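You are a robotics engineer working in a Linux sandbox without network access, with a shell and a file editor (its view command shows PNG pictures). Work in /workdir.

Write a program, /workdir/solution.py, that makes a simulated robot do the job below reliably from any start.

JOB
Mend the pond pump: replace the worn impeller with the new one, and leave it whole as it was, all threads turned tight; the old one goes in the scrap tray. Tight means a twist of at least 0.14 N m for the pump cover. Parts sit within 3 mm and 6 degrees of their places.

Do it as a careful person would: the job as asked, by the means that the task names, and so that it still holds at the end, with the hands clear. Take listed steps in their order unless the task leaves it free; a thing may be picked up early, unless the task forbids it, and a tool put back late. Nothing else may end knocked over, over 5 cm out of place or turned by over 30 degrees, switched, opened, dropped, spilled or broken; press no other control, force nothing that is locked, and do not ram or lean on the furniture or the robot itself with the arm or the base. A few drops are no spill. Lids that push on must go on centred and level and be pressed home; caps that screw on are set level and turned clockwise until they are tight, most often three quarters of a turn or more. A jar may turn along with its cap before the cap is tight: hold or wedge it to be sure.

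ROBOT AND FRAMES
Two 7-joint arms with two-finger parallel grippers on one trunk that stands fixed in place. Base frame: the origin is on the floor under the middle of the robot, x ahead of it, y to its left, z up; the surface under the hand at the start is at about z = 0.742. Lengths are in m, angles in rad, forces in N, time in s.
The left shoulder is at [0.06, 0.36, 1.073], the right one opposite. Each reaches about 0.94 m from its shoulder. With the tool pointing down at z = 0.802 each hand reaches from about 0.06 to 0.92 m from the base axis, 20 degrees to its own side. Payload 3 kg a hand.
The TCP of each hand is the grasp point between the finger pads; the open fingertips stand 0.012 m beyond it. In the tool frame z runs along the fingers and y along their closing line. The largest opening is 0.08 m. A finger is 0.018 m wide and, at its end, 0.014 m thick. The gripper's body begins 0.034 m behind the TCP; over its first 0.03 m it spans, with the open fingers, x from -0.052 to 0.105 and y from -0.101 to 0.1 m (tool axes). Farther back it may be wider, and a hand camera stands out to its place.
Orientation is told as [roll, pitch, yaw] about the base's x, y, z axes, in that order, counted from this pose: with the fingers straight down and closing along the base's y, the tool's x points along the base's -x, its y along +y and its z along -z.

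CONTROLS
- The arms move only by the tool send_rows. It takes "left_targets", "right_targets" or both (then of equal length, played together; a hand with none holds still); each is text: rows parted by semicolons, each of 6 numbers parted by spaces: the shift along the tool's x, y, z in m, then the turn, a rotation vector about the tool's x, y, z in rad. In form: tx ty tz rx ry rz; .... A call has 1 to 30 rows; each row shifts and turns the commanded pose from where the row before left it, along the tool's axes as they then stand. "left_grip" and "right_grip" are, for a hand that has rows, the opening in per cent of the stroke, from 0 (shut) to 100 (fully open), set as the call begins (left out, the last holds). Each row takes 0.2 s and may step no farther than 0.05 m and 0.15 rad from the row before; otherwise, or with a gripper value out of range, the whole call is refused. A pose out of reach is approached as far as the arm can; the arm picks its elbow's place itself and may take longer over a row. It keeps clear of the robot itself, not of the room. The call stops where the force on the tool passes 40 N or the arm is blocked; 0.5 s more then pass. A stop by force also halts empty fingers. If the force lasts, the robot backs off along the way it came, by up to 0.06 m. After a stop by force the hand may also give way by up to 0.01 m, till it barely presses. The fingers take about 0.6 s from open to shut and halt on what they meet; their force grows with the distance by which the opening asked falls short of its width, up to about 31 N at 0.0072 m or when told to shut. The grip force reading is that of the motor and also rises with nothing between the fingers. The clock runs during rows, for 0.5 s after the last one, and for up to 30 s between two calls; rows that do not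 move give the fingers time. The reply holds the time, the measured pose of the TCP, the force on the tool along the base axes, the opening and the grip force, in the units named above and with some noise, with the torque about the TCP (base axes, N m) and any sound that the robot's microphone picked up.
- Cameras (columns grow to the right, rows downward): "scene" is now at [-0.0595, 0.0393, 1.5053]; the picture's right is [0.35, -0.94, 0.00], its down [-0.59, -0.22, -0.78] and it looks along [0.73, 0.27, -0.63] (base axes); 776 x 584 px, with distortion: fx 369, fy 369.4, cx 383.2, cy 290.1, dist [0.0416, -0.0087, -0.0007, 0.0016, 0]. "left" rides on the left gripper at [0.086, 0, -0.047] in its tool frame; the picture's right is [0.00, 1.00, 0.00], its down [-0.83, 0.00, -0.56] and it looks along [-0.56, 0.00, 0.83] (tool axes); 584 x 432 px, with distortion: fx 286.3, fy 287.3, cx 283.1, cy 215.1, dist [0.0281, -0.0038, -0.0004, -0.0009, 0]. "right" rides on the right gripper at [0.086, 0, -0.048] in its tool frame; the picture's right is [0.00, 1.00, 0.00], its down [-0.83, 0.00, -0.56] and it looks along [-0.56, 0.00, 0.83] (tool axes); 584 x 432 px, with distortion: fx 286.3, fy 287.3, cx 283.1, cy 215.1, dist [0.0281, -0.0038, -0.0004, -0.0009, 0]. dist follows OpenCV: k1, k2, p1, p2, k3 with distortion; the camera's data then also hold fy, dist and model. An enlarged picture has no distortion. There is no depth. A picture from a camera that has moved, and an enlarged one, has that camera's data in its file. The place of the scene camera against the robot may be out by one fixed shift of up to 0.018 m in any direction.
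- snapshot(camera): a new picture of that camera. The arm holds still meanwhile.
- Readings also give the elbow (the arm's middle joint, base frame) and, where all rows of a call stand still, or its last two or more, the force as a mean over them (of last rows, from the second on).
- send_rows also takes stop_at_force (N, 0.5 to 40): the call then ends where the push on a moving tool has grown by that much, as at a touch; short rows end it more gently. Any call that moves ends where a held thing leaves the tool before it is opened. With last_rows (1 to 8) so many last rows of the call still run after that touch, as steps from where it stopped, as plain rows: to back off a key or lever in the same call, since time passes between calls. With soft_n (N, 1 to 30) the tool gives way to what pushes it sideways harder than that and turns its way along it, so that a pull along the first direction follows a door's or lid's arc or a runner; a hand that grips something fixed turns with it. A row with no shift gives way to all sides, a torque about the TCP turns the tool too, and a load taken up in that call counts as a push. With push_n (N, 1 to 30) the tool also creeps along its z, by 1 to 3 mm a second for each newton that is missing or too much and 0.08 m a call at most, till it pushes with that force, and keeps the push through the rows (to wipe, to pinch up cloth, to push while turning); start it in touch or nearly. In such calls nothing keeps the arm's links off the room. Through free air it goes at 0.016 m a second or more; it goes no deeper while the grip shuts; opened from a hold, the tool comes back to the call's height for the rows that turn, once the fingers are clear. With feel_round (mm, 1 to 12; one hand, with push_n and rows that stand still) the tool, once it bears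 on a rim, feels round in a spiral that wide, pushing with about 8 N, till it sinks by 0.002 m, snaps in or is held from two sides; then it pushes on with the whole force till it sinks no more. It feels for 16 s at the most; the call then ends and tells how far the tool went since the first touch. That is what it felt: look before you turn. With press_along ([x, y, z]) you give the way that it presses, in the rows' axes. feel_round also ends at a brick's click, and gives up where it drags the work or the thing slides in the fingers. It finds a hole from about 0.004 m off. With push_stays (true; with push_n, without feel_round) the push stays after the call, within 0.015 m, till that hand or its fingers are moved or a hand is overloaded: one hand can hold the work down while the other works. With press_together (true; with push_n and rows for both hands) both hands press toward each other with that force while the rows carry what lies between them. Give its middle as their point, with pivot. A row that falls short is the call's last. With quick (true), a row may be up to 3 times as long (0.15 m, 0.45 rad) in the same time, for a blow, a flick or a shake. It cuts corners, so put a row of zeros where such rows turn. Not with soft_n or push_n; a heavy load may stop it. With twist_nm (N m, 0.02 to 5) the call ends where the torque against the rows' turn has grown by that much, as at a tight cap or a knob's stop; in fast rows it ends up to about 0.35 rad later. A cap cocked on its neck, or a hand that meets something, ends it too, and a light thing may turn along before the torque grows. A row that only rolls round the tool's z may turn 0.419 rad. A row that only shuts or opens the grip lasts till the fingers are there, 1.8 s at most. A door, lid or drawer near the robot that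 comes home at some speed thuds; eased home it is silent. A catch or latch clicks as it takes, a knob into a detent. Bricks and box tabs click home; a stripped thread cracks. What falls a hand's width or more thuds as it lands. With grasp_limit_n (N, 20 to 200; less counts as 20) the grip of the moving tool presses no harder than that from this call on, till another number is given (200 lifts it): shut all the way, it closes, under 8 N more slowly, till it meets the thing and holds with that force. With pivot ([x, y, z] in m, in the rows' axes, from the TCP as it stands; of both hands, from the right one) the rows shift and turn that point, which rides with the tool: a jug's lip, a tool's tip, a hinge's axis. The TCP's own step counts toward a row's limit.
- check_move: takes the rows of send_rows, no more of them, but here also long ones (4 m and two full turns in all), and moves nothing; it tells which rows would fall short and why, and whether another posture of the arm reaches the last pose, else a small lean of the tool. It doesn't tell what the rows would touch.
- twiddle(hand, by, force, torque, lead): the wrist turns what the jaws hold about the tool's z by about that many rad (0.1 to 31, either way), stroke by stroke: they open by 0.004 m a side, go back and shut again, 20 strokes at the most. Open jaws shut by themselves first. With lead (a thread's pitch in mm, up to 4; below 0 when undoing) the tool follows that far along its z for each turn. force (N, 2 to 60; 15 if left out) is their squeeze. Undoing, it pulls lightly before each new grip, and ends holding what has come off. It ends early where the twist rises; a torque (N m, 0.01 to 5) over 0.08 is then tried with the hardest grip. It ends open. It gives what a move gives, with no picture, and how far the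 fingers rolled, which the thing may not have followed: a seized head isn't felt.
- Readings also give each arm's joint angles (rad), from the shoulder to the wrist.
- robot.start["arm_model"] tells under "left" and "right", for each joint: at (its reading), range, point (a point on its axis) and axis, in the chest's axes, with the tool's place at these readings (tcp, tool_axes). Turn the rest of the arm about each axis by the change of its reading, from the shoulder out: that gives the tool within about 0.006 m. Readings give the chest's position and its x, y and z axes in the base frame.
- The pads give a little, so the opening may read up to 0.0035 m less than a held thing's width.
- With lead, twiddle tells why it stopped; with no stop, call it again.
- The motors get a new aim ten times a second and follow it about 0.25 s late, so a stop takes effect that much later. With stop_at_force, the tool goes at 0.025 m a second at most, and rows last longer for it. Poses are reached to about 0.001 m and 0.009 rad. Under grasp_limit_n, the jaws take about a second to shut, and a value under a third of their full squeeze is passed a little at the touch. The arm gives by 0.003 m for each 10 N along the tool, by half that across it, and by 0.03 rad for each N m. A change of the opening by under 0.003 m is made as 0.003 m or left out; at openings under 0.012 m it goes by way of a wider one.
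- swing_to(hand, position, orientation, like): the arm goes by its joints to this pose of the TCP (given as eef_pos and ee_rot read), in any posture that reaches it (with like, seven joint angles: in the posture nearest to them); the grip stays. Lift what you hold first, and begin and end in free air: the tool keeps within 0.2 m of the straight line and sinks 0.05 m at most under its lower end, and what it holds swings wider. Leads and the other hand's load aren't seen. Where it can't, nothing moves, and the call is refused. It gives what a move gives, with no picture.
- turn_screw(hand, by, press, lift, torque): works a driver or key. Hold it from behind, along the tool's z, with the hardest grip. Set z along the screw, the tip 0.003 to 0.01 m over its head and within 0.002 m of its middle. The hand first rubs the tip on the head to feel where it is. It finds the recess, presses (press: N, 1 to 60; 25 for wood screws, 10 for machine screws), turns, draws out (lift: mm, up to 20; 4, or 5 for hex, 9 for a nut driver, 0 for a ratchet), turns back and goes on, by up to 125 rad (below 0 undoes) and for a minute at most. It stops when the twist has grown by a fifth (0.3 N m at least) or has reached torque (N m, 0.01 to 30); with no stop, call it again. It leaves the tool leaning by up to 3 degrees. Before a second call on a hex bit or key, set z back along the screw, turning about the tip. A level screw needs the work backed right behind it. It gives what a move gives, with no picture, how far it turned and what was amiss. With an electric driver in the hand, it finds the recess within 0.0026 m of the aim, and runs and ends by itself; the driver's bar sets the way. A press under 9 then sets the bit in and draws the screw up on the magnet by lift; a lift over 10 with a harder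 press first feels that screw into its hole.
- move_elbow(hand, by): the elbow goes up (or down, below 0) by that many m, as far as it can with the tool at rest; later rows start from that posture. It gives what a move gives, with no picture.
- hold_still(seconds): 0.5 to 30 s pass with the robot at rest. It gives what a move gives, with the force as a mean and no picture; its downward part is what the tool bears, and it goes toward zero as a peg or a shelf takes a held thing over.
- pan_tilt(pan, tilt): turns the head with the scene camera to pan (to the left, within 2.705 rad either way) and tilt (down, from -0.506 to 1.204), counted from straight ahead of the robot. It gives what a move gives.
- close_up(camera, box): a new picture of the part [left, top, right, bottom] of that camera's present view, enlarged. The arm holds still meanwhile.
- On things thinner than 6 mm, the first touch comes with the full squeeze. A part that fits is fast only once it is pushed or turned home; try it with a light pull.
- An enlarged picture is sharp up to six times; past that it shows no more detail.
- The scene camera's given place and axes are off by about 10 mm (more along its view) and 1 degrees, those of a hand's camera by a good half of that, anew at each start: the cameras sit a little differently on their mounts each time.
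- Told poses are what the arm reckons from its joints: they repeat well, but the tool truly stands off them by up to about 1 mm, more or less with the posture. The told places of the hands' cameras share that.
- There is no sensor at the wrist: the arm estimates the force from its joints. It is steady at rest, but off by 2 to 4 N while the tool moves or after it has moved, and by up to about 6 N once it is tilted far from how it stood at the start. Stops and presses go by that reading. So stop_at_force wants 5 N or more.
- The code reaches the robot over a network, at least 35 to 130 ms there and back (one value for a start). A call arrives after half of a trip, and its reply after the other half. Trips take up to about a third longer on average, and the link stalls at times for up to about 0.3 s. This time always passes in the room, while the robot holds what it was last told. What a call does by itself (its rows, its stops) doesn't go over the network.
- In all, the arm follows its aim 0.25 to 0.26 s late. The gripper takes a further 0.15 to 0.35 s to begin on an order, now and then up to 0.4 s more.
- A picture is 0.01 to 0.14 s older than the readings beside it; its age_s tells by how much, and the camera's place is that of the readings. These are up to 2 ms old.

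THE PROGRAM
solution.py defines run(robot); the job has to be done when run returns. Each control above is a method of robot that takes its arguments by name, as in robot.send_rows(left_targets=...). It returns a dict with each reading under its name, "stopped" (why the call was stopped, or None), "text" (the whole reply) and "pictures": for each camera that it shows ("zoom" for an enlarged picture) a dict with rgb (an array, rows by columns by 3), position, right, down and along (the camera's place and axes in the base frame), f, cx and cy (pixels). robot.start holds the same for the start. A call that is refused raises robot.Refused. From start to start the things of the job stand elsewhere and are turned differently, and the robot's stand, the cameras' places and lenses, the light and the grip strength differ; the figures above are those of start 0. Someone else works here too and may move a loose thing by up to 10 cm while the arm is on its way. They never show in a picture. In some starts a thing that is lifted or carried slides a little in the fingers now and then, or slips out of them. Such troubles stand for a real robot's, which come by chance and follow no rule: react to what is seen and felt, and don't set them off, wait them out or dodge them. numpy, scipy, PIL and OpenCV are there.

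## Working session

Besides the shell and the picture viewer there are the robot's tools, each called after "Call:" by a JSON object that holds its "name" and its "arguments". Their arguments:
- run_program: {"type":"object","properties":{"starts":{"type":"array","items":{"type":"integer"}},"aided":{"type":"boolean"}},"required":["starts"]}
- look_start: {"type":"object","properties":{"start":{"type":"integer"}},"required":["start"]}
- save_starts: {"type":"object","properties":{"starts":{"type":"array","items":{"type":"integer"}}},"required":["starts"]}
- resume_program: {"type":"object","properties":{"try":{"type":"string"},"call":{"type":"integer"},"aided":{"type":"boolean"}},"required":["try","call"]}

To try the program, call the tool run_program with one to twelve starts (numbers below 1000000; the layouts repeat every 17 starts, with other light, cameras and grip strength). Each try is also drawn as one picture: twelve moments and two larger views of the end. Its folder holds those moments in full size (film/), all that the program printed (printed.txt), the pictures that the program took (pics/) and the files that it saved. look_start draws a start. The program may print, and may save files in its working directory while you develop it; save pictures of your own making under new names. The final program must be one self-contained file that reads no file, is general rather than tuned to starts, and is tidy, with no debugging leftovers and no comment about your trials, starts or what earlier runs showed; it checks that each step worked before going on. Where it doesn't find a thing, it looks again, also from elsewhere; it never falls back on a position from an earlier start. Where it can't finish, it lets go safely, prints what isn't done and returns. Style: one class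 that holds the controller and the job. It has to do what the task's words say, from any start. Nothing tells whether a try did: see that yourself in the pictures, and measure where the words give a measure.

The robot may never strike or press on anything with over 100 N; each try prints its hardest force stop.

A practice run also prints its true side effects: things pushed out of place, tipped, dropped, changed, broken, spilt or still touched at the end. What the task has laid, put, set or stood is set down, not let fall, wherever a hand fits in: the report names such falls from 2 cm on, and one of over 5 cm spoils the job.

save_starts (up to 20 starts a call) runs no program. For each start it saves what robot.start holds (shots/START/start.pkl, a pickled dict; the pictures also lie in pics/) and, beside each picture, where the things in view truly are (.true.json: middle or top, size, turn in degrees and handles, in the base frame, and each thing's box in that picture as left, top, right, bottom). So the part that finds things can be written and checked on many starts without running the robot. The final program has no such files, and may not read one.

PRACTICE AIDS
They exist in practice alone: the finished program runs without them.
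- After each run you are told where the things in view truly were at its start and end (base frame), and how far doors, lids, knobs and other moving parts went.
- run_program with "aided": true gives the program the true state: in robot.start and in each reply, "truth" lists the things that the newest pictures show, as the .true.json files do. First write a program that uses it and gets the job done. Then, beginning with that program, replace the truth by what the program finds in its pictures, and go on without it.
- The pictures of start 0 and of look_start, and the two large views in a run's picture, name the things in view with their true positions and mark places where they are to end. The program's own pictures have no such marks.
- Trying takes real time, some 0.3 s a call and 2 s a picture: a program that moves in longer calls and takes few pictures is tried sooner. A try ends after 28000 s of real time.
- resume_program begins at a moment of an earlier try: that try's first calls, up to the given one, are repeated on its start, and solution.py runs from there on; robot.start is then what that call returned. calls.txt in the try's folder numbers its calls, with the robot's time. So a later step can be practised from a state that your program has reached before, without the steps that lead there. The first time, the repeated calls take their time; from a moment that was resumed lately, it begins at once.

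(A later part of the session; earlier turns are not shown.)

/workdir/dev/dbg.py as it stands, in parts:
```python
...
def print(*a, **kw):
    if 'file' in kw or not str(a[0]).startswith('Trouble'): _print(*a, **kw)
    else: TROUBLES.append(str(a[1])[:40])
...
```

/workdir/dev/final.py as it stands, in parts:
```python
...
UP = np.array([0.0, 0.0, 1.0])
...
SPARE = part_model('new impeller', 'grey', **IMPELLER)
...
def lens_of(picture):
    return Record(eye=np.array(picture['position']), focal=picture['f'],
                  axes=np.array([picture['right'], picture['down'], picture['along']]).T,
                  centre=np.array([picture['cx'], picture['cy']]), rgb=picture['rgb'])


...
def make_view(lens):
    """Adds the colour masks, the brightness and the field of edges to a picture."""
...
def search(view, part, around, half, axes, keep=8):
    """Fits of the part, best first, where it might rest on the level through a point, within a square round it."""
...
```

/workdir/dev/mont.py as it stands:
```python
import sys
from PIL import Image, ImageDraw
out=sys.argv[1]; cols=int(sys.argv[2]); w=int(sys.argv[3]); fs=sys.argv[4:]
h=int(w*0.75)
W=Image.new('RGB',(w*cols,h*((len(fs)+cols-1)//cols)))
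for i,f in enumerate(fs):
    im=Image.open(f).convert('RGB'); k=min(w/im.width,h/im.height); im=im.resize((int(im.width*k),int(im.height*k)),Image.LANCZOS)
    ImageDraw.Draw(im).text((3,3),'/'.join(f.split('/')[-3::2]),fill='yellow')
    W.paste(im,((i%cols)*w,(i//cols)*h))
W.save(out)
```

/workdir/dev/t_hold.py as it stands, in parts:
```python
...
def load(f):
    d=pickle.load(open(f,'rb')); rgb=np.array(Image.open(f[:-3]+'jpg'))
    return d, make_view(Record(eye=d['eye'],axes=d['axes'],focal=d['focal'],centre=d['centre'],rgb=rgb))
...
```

Call:
{"name": "run_program", "arguments": {"starts": [200,201,202,203,204,205,206,207,208]}}

```text
start 200: the program ran to its end; ended at 712 s after 329 calls; force stops 0; side effects: none; picture: runs/040_start200/film.png
truly, at the start (base frame, m): new impeller middle [0.617, -0.279, 0.769], turned -108.0 degrees; filter ring middle [0.72, -0.05, 0.862], turned -90.0 degrees; pump cover middle [0.72, -0.05, 0.847], turned -90.0 degrees; strainer cage middle [0.72, -0.05, 0.851], turned -90.0 degrees; scrap tray top [0.592, 0.197, 0.746], turned -89.0 degrees; scrap tray middle [0.592, 0.197, 0.757], turned -89.0 degrees; spares holder middle [0.783, -0.238, 0.76], turned -72.0 degrees
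truly, at the end (base frame, m): new impeller middle [0.72, -0.05, 0.818], turned -108.0 degrees; filter ring middle [0.72, -0.05, 0.862], turned -46.0 degrees; pump cover middle [0.72, -0.05, 0.847], turned 90.0 degrees; strainer cage middle [0.72, -0.05, 0.851], turned -90.0 degrees; worn impeller middle [0.594, 0.201, 0.773], turned -90.0 degrees; scrap tray top [0.592, 0.197, 0.746], turned -89.0 degrees
Trouble: the filter ring slipped from the fingers
Trouble: the filter ring is no longer where it was
The pump is mended.

start 201: the program ran to its end; ended at 731 s after 322 calls; force stops 0; side effects: none; picture: runs/040_start201/film.png
truly, at the start (base frame, m): new impeller middle [0.593, -0.24, 0.769], turned 1.0 degrees; filter ring middle [0.72, -0.1, 0.862], turned -90.0 degrees; pump cover middle [0.72, -0.1, 0.847], turned -90.0 degrees; strainer cage middle [0.72, -0.1, 0.851], turned -90.0 degrees; scrap tray top [0.747, 0.122, 0.746], turned -60.0 degrees; scrap tray middle [0.747, 0.122, 0.757], turned -60.0 degrees; spares holder middle [0.705, -0.266, 0.76], turned -105.0 degrees
truly, at the end (base frame, m): filter ring middle [0.72, -0.1, 0.862], turned -93.0 degrees; pump cover middle [0.72, -0.1, 0.847], turned 88.0 degrees; strainer cage middle [0.72, -0.1, 0.851], turned -90.0 degrees; worn impeller middle [0.75, 0.112, 0.773], turned -90.0 degrees; scrap tray top [0.747, 0.122, 0.746], turned -60.0 degrees
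The pump is mended.

start 202: the program ran to its end; ended at 748 s after 331 calls; force stops 0; side effects: none; picture: runs/040_start202/film.png
truly, at the start (base frame, m): new impeller middle [0.748, 0.041, 0.769], turned -78.0 degrees; filter ring middle [0.72, -0.05, 0.862], turned -90.0 degrees; pump cover middle [0.72, -0.05, 0.847], turned -90.0 degrees; strainer cage middle [0.72, -0.05, 0.851], turned -90.0 degrees; scrap tray top [0.653, 0.231, 0.746], turned -104.0 degrees; scrap tray middle [0.653, 0.231, 0.757], turned -104.0 degrees; spares holder middle [0.73, -0.217, 0.76], turned -56.0 degrees
truly, at the end (base frame, m): new impeller middle [0.72, -0.05, 0.818], turned -108.0 degrees; filter ring middle [0.72, -0.05, 0.862], turned -88.0 degrees; pump cover middle [0.72, -0.05, 0.847], turned 79.0 degrees; strainer cage middle [0.72, -0.05, 0.851], turned -91.0 degrees; worn impeller middle [0.658, 0.228, 0.773], turned -84.0 degrees; scrap tray top [0.653, 0.231, 0.746], turned -104.0 degrees
Trouble: the filter ring slipped from the fingers
The pump is mended.

start 203: the program ran to its end; ended at 631 s after 285 calls; force stops 0; side effects: none; picture: runs/040_start203/film.png
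truly, at the start (base frame, m): new impeller middle [0.625, -0.23, 0.769], turned -34.0 degrees; filter ring middle [0.57, -0.1, 0.862], turned -90.0 degrees; pump cover middle [0.57, -0.1, 0.847], turned -90.0 degrees; strainer cage middle [0.57, -0.1, 0.851], turned -90.0 degrees; scrap tray top [0.614, 0.178, 0.746], turned -62.0 degrees; scrap tray middle [0.614, 0.178, 0.757], turned -62.0 degrees; pond pump leaflet middle [0.85, 0.0, 0.875], turned -94.0 degrees; spares holder middle [0.491, -0.263, 0.76], turned -95.0 degrees
truly, at the end (base frame, m): filter ring middle [0.571, -0.1, 0.862], turned -89.0 degrees; pump cover middle [0.57, -0.1, 0.847], turned 82.0 degrees; strainer cage middle [0.57, -0.1, 0.851], turned -90.0 degrees; worn impeller middle [0.616, 0.172, 0.773], turned -90.0 degrees; scrap tray top [0.614, 0.178, 0.746], turned -62.0 degrees; spares holder middle [0.491, -0.263, 0.76], turned -95.0 degrees
The pump is mended.

start 204: the program ran to its end; ended at 720 s after 337 calls; force stops 0; side effects: none; picture: runs/040_start204/film.png
truly, at the start (base frame, m): new impeller middle [0.668, -0.037, 0.769], turned 158.0 degrees; filter ring middle [0.77, 0.05, 0.862], turned -90.0 degrees; pump cover middle [0.77, 0.05, 0.847], turned -90.0 degrees; strainer cage middle [0.77, 0.05, 0.851], turned -90.0 degrees; scrap tray top [0.651, 0.285, 0.746], turned -60.0 degrees; spares holder middle [0.755, -0.159, 0.76], turned -65.0 degrees; scrap tray middle [0.651, 0.285, 0.757], turned -60.0 degrees
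truly, at the end (base frame, m): new impeller middle [0.77, 0.049, 0.818], turned 158.0 degrees; filter ring middle [0.77, 0.049, 0.862], turned -86.0 degrees; pump cover middle [0.77, 0.05, 0.847], turned 1.0 degrees; strainer cage middle [0.77, 0.05, 0.851], turned -94.0 degrees; worn impeller middle [0.652, 0.276, 0.773], turned -91.0 degrees; scrap tray top [0.651, 0.285, 0.746], turned -60.0 degrees
Trouble: the strainer cage slipped from the fingers
Trouble: the pump cover is no longer where it was
Trouble: the pump cover slipped from the fingers
The pump is mended.

start 205: the program ran to its end; ended at 674 s after 315 calls; force stops 0; side effects: none; picture: runs/040_start205/film.png
truly, at the start (base frame, m): new impeller middle [0.816, -0.241, 0.769], turned 70.0 degrees; filter ring middle [0.77, -0.1, 0.862], turned -90.0 degrees; pump cover middle [0.77, -0.1, 0.847], turned -90.0 degrees; strainer cage middle [0.77, -0.1, 0.851], turned -90.0 degrees; scrap tray top [0.674, 0.157, 0.746], turned -72.0 degrees; spares holder middle [0.667, -0.293, 0.76], turned -67.0 degrees; scrap tray middle [0.674, 0.157, 0.757], turned -72.0 degrees
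truly, at the end (base frame, m): new impeller middle [0.771, -0.1, 0.818], turned 69.0 degrees; filter ring middle [0.77, -0.1, 0.862], turned -90.0 degrees; pump cover middle [0.77, -0.1, 0.847], turned 93.0 degrees; strainer cage middle [0.77, -0.1, 0.851], turned -90.0 degrees; worn impeller middle [0.672, 0.129, 0.773], turned -90.0 degrees; scrap tray top [0.674, 0.157, 0.746], turned -72.0 degrees
Trouble: the pump cover is no longer where it was
The pump is mended.

start 206: the program ran to its end; ended at 767 s after 351 calls; force stops 0; side effects: none; picture: runs/040_start206/film.png
truly, at the start (base frame, m): new impeller middle [0.562, -0.165, 0.769], turned 164.0 degrees; filter ring middle [0.67, -0.05, 0.862], turned -90.0 degrees; pump cover middle [0.67, -0.05, 0.847], turned -90.0 degrees; strainer cage middle [0.67, -0.05, 0.851], turned -90.0 degrees; scrap tray top [0.739, 0.189, 0.746], turned -54.0 degrees; spares holder middle [0.674, -0.206, 0.76], turned -87.0 degrees; scrap tray middle [0.739, 0.189, 0.757], turned -54.0 degrees
truly, at the end (base frame, m): new impeller middle [0.67, -0.05, 0.818], turned 164.0 degrees; filter ring middle [0.67, -0.049, 0.862], turned 166.0 degrees; pump cover middle [0.67, -0.05, 0.847], turned 101.0 degrees; strainer cage middle [0.67, -0.05, 0.851], turned -89.0 degrees; worn impeller middle [0.748, 0.189, 0.773], turned -90.0 degrees; scrap tray top [0.739, 0.189, 0.746], turned -54.0 degrees
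Trouble: the strainer cage slipped from the fingers
The pump is mended.

start 207: the program ran to its end; ended at 735 s after 322 calls; force stops 1, the hardest at 46 N; side effects: none; picture: runs/040_start207/film.png
truly, at the start (base frame, m): new impeller middle [0.608, -0.239, 0.755], turned 137.0 degrees; filter ring middle [0.77, 0.0, 0.862], turned -90.0 degrees; pump cover middle [0.77, 0.0, 0.847], turned -90.0 degrees; strainer cage middle [0.77, 0.0, 0.851], turned -90.0 degrees; scrap tray top [0.676, 0.297, 0.746], turned -57.0 degrees; scrap tray middle [0.676, 0.297, 0.757], turned -57.0 degrees; spares holder middle [0.673, -0.153, 0.76], turned -126.0 degrees
truly, at the end (base frame, m): filter ring middle [0.77, -0.001, 0.862], turned -88.0 degrees; pump cover middle [0.77, 0.0, 0.847], turned -111.0 degrees; strainer cage middle [0.77, 0.0, 0.851], turned -90.0 degrees; worn impeller middle [0.673, 0.304, 0.773], turned -91.0 degrees; scrap tray top [0.676, 0.297, 0.746], turned -57.0 degrees
The pump is mended.

start 208: the program ran to its end; ended at 664 s after 293 calls; force stops 0; side effects: none; picture: runs/040_start208/film.png
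truly, at the start (base frame, m): new impeller middle [0.619, -0.073, 0.769], turned 45.0 degrees; filter ring middle [0.72, 0.0, 0.862], turned -90.0 degrees; pump cover middle [0.72, 0.0, 0.847], turned -90.0 degrees; strainer cage middle [0.72, 0.0, 0.851], turned -90.0 degrees; scrap tray top [0.575, 0.257, 0.746], turned -87.0 degrees; spares holder middle [0.638, -0.209, 0.76], turned -111.0 degrees; scrap tray middle [0.575, 0.257, 0.757], turned -87.0 degrees
truly, at the end (base frame, m): new impeller middle [0.72, 0.0, 0.818], turned 45.0 degrees; filter ring middle [0.719, 0.0, 0.862], turned -90.0 degrees; pump cover middle [0.72, 0.0, 0.847], turned 88.0 degrees; strainer cage middle [0.72, 0.0, 0.851], turned -90.0 degrees; worn impeller middle [0.563, 0.24, 0.773], turned -90.0 degrees; scrap tray top [0.575, 0.257, 0.746], turned -87.0 degrees; scrap tray middle [0.575, 0.257, 0.757], turned -87.0 degrees
The pump is mended.
```

Call:
{"name": "run_program", "arguments": {"starts": [209,210,211,212,213,214,215,216]}}

```text
start 209: the program ran to its end; ended at 706 s after 337 calls; force stops 0; side effects: none; picture: runs/041_start209/film.png
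truly, at the start (base frame, m): new impeller middle [0.539, -0.364, 0.769], turned 7.0 degrees; filter ring middle [0.67, -0.15, 0.862], turned -90.0 degrees; pump cover middle [0.67, -0.15, 0.847], turned -90.0 degrees; strainer cage middle [0.67, -0.15, 0.851], turned -90.0 degrees; scrap tray top [0.723, 0.023, 0.746], turned -67.0 degrees; spares holder middle [0.586, -0.377, 0.76], turned -116.0 degrees; scrap tray middle [0.723, 0.023, 0.757], turned -67.0 degrees
truly, at the end (base frame, m): filter ring middle [0.67, -0.15, 0.862], turned -90.0 degrees; pump cover middle [0.67, -0.15, 0.847], turned 119.0 degrees; strainer cage middle [0.67, -0.15, 0.851], turned -90.0 degrees; worn impeller middle [0.727, 0.024, 0.773], turned -90.0 degrees; scrap tray top [0.723, 0.023, 0.746], turned -67.0 degrees; spares holder middle [0.586, -0.377, 0.76], turned -116.0 degrees
Trouble: the pump cover is no longer where it was
The pump is mended.

start 210: the program ran to its end; ended at 720 s after 319 calls; force stops 0; side effects: none; picture: runs/041_start210/film.png
truly, at the start (base frame, m): new impeller middle [0.823, -0.146, 0.769], turned -33.0 degrees; filter ring middle [0.77, 0.0, 0.862], turned -90.0 degrees; pump cover middle [0.77, 0.0, 0.847], turned -90.0 degrees; strainer cage middle [0.77, 0.0, 0.851], turned -90.0 degrees; scrap tray top [0.84, 0.198, 0.746], turned -112.0 degrees; spares holder middle [0.622, -0.062, 0.76], turned -91.0 degrees
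truly, at the end (base frame, m): new impeller middle [0.77, 0.0, 0.818], turned -49.0 degrees; filter ring middle [0.77, 0.0, 0.862], turned -87.0 degrees; pump cover middle [0.77, 0.0, 0.847], turned 90.0 degrees; strainer cage middle [0.77, 0.0, 0.851], turned -89.0 degrees; worn impeller middle [0.827, 0.2, 0.773], turned -90.0 degrees; scrap tray top [0.84, 0.198, 0.746], turned -112.0 degrees
The pump is mended.

start 211: the program ran to its end; ended at 754 s after 351 calls; force stops 0; side effects: none; picture: runs/041_start211/film.png
truly, at the start (base frame, m): new impeller middle [0.606, -0.186, 0.769], turned 93.0 degrees; filter ring middle [0.67, -0.05, 0.862], turned -90.0 degrees; pump cover middle [0.67, -0.05, 0.847], turned -90.0 degrees; strainer cage middle [0.67, -0.05, 0.851], turned -90.0 degrees; scrap tray top [0.738, 0.141, 0.746], turned -71.0 degrees; spares holder middle [0.555, -0.188, 0.76], turned -92.0 degrees; pond pump leaflet middle [0.974, -0.09, 0.875], turned -101.0 degrees; scrap tray middle [0.738, 0.141, 0.757], turned -71.0 degrees
truly, at the end (base frame, m): new impeller middle [0.67, -0.05, 0.818], turned 93.0 degrees; filter ring middle [0.67, -0.05, 0.862], turned -57.0 degrees; pump cover middle [0.67, -0.05, 0.847], turned 89.0 degrees; strainer cage middle [0.67, -0.05, 0.851], turned -91.0 degrees; worn impeller middle [0.745, 0.144, 0.773], turned -90.0 degrees; scrap tray top [0.738, 0.141, 0.746], turned -71.0 degrees
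Trouble: the filter ring is no longer where it was
Trouble: the filter ring slipped from the fingers
The pump is mended.

start 212: the program ran to its end; ended at 719 s after 320 calls; force stops 0; side effects: none; picture: runs/041_start212/film.png
truly, at the start (base frame, m): new impeller middle [0.686, -0.249, 0.769], turned 119.0 degrees; filter ring middle [0.77, -0.05, 0.862], turned -90.0 degrees; pump cover middle [0.77, -0.05, 0.847], turned -90.0 degrees; strainer cage middle [0.77, -0.05, 0.851], turned -90.0 degrees; scrap tray top [0.785, 0.122, 0.746], turned -110.0 degrees; spares holder middle [0.74, -0.266, 0.76], turned -70.0 degrees; scrap tray middle [0.785, 0.122, 0.757], turned -110.0 degrees
truly, at the end (base frame, m): new impeller middle [0.77, -0.051, 0.818], turned 119.0 degrees; filter ring middle [0.77, -0.05, 0.862], turned -90.0 degrees; pump cover middle [0.77, -0.05, 0.847], turned 88.0 degrees; strainer cage middle [0.77, -0.05, 0.851], turned -89.0 degrees; worn impeller middle [0.786, 0.12, 0.773], turned -90.0 degrees; scrap tray top [0.785, 0.122, 0.746], turned -110.0 degrees
Trouble: the filter ring slipped from the fingers
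The pump is mended.

start 213: the program ran to its end; ended at 758 s after 338 calls; force stops 0; side effects: none; picture: runs/041_start213/film.png
truly, at the start (base frame, m): new impeller middle [0.653, -0.225, 0.769], turned 82.0 degrees; filter ring middle [0.77, -0.05, 0.862], turned -90.0 degrees; pump cover middle [0.77, -0.05, 0.847], turned -90.0 degrees; strainer cage middle [0.77, -0.05, 0.851], turned -90.0 degrees; scrap tray top [0.666, 0.2, 0.746], turned -112.0 degrees; scrap tray middle [0.666, 0.2, 0.757], turned -112.0 degrees; spares holder middle [0.851, -0.285, 0.76], turned -113.0 degrees
truly, at the end (base frame, m): filter ring middle [0.771, -0.05, 0.862], turned -45.0 degrees; pump cover middle [0.77, -0.05, 0.847], turned 70.0 degrees; strainer cage middle [0.77, -0.05, 0.851], turned -90.0 degrees; worn impeller middle [0.663, 0.2, 0.773], turned -90.0 degrees; scrap tray top [0.666, 0.2, 0.746], turned -112.0 degrees
Trouble: the filter ring slipped from the fingers
Trouble: the new impeller slipped from the fingers
The pump is mended.

start 214: the program ran to its end; ended at 648 s after 289 calls; force stops 0; side effects: none; picture: runs/041_start214/film.png
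truly, at the start (base frame, m): new impeller middle [0.58, -0.33, 0.769], turned 155.0 degrees; filter ring middle [0.67, -0.1, 0.862], turned -90.0 degrees; pump cover middle [0.67, -0.1, 0.847], turned -90.0 degrees; strainer cage middle [0.67, -0.1, 0.851], turned -90.0 degrees; scrap tray top [0.64, 0.161, 0.746], turned -91.0 degrees; scrap tray middle [0.64, 0.161, 0.757], turned -91.0 degrees; spares holder middle [0.771, -0.324, 0.76], turned -93.0 degrees
truly, at the end (base frame, m): filter ring middle [0.67, -0.1, 0.862], turned -119.0 degrees; pump cover middle [0.67, -0.1, 0.847], turned 93.0 degrees; strainer cage middle [0.67, -0.1, 0.851], turned -90.0 degrees; worn impeller middle [0.643, 0.153, 0.773], turned -85.0 degrees; scrap tray top [0.64, 0.161, 0.746], turned -91.0 degrees
The pump is mended.

start 215: the program ran to its end; ended at 702 s after 323 calls; force stops 0; side effects: none; picture: runs/041_start215/film.png
truly, at the start (base frame, m): new impeller middle [0.685, -0.117, 0.769], turned -46.0 degrees; filter ring middle [0.62, 0.0, 0.862], turned -90.0 degrees; pump cover middle [0.62, 0.0, 0.847], turned -90.0 degrees; strainer cage middle [0.62, 0.0, 0.851], turned -90.0 degrees; scrap tray top [0.685, 0.16, 0.746], turned -86.0 degrees; spares holder middle [0.538, -0.123, 0.76], turned -79.0 degrees; scrap tray middle [0.685, 0.16, 0.757], turned -86.0 degrees
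truly, at the end (base frame, m): filter ring middle [0.621, 0.0, 0.862], turned -105.0 degrees; pump cover middle [0.62, 0.0, 0.847], turned 76.0 degrees; strainer cage middle [0.62, 0.0, 0.851], turned -124.0 degrees; worn impeller middle [0.673, 0.128, 0.773], turned 34.0 degrees; scrap tray top [0.685, 0.16, 0.746], turned -86.0 degrees
Trouble: the filter ring slipped from the fingers
Trouble: the strainer cage slipped from the fingers
The pump is mended.

start 216: the program ran to its end; ended at 732 s after 315 calls; force stops 0; side effects: none; picture: runs/041_start216/film.png
truly, at the start (base frame, m): new impeller middle [0.758, -0.1, 0.769], turned -11.0 degrees; filter ring middle [0.72, 0.0, 0.862], turned -90.0 degrees; pump cover middle [0.72, 0.0, 0.847], turned -90.0 degrees; strainer cage middle [0.72, 0.0, 0.851], turned -90.0 degrees; scrap tray top [0.621, 0.192, 0.746], turned -53.0 degrees; scrap tray middle [0.621, 0.192, 0.757], turned -53.0 degrees; spares holder middle [0.572, -0.072, 0.76], turned -118.0 degrees
truly, at the end (base frame, m): new impeller middle [0.721, 0.0, 0.818], turned 19.0 degrees; filter ring middle [0.72, 0.0, 0.862], turned -90.0 degrees; pump cover middle [0.72, 0.0, 0.847], turned -94.0 degrees; strainer cage middle [0.72, 0.0, 0.851], turned -87.0 degrees; worn impeller middle [0.637, 0.187, 0.773], turned -90.0 degrees; scrap tray top [0.621, 0.192, 0.746], turned -53.0 degrees
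The pump is mended.
```

```bash
cd /workdir/dev; cat > t_ver.py <<'E'
import json,glob,os
from final import *
from PIL import Image
out=[]
for run,xy in (('040_start201',(0.72,-0.1)),('040_start203',(0.57,-0.1)),('040_start207',(0.77,0)),('041_start209',(0.67,-0.15)),('041_start213',(0.77,-0.05)),('041_start215',(0.62,0))):
    best=(0,None)
    for f in sorted(glob.glob('/workdir/runs/%s/pics/*_zoom.json'%run))[28:]:
        p=json.load(open(f))
        if p['position'][2]>1.0 or np.hypot(p['position'][0]+0.074-xy[0],p['position'][1]-xy[1])>0.03 or p['position'][2]<0.965: continue
        p['rgb']=np.array(Image.open(f[:-4]+'png').convert('RGB'))
        fits=search(make_view(lens_of(p)),SPARE,np.r_[xy,0.742+SPARE.seat],0.016,[UP])
        if fits and fits[0].score>best[0]: best=(fits[0].score,f[:-4]+'png')
    print(run,best); out.append(best[1])
os.system('python mont.py /tmp/m.png 3 440 '+' '.join(out))
E
python t_ver.py; cmp /workdir/solution.py /workdir/runs/041_start216/solution.py && echo same
```

```text
040_start201 (np.float64(0.6957131725809629), '/workdir/runs/040_start201/pics/262_zoom.png')
040_start203 (np.float64(0.7260032871740275), '/workdir/runs/040_start203/pics/218_zoom.png')
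040_start207 (np.float64(0.7403020172776539), '/workdir/runs/040_start207/pics/260_zoom.png')
041_start209 (np.float64(0.8122078561108406), '/workdir/runs/041_start209/pics/224_zoom.png')
041_start213 (np.float64(0.8043657164925591), '/workdir/runs/041_start213/pics/275_zoom.png')
041_start215 (np.float64(0.6739701220932944), '/workdir/runs/041_start215/pics/237_zoom.png')
same
```

View /tmp/m.png

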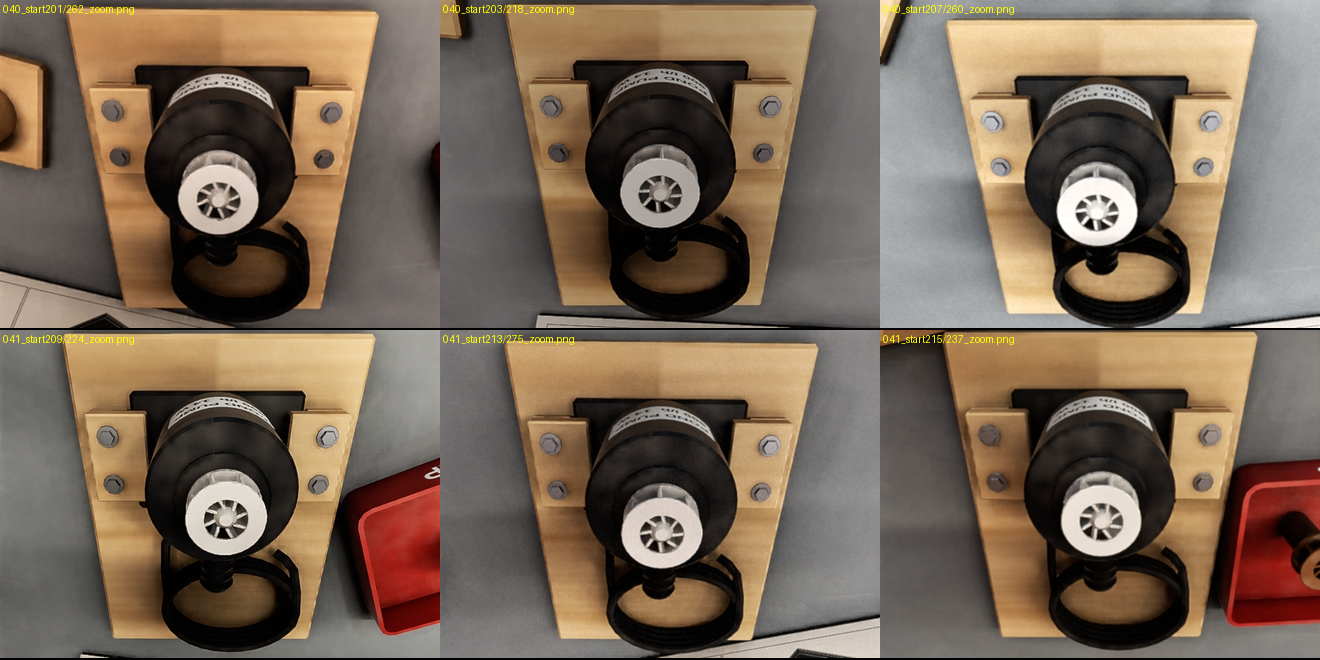

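View /workdir/runs/041_start215/film.png

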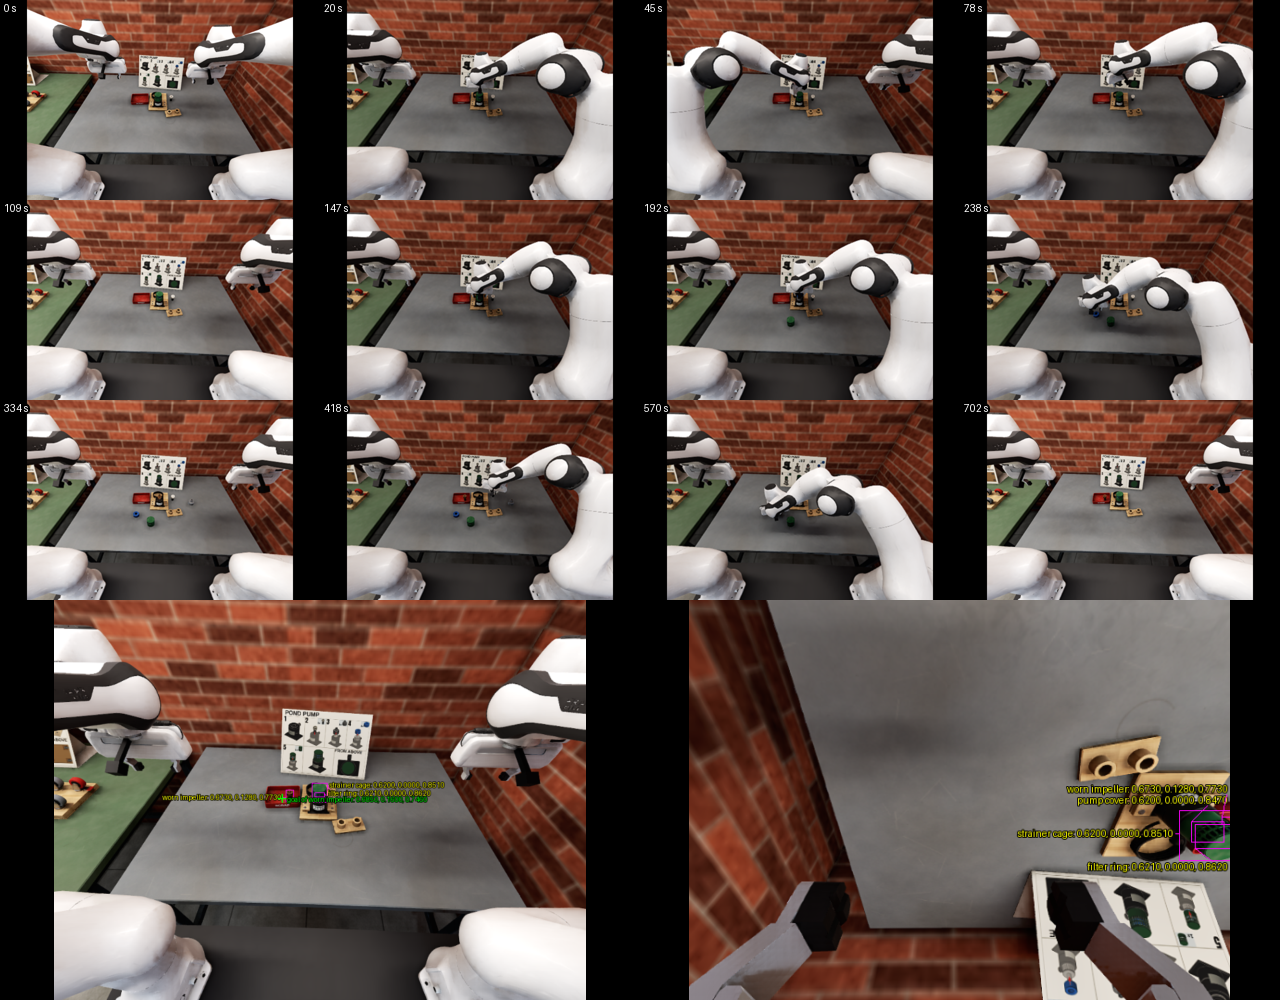

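```bash
cd /workdir && cmp solution.py dev/final_v040.py && echo identical && python3 -m py_compile solution.py && echo compiles && wc -l solution.py && grep -nE "open\(|pickle|truth|imwrite|\.save\(" solution.py | head; ls; ls -d */*04[01]* *04[01]* 2>/dev/null | head -30
```

```text
identical
compiles
1285 solution.py
__pycache__
dev
pics
runs
shots
solution.py
start0
dev/final_v040.py
runs/040_start200
runs/040_start201
runs/040_start202
runs/040_start203
runs/040_start204
runs/040_start205
runs/040_start206
runs/040_start207
runs/040_start208
runs/041_start209
runs/041_start210
runs/041_start211
runs/041_start212
runs/041_start213
runs/041_start214
runs/041_start215
runs/041_start216
```

```bash
cd /workdir/runs && for d in 040_start* 041_start*; do echo "== $d"; cat $d/printed.txt | cut -c1-160 | head -14; done
```

```text
== 040_start200
Trouble: the filter ring slipped from the fingers
Trouble: the filter ring is no longer where it was
The pump is mended.
== 040_start201
The pump is mended.
== 040_start202
Trouble: the filter ring slipped from the fingers
The pump is mended.
== 040_start203
The pump is mended.
== 040_start204
Trouble: the strainer cage slipped from the fingers
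Trouble: the pump cover is no longer where it was
Trouble: the pump cover slipped from the fingers
The pump is mended.
== 040_start205
Trouble: the pump cover is no longer where it was
The pump is mended.
== 040_start206
Trouble: the strainer cage slipped from the fingers
The pump is mended.
== 040_start207
The pump is mended.
== 040_start208
The pump is mended.
== 041_start209
Trouble: the pump cover is no longer where it was
The pump is mended.
== 041_start210
The pump is mended.
== 041_start211
Trouble: the filter ring is no longer where it was
Trouble: the filter ring slipped from the fingers
The pump is mended.
== 041_start212
Trouble: the filter ring slipped from the fingers
The pump is mended.
== 041_start213
Trouble: the filter ring slipped from the fingers
Trouble: the new impeller slipped from the fingers
The pump is mended.
== 041_start214
The pump is mended.
== 041_start215
Trouble: the filter ring slipped from the fingers
Trouble: the strainer cage slipped from the fingers
The pump is mended.
== 041_start216
The pump is mended.
```

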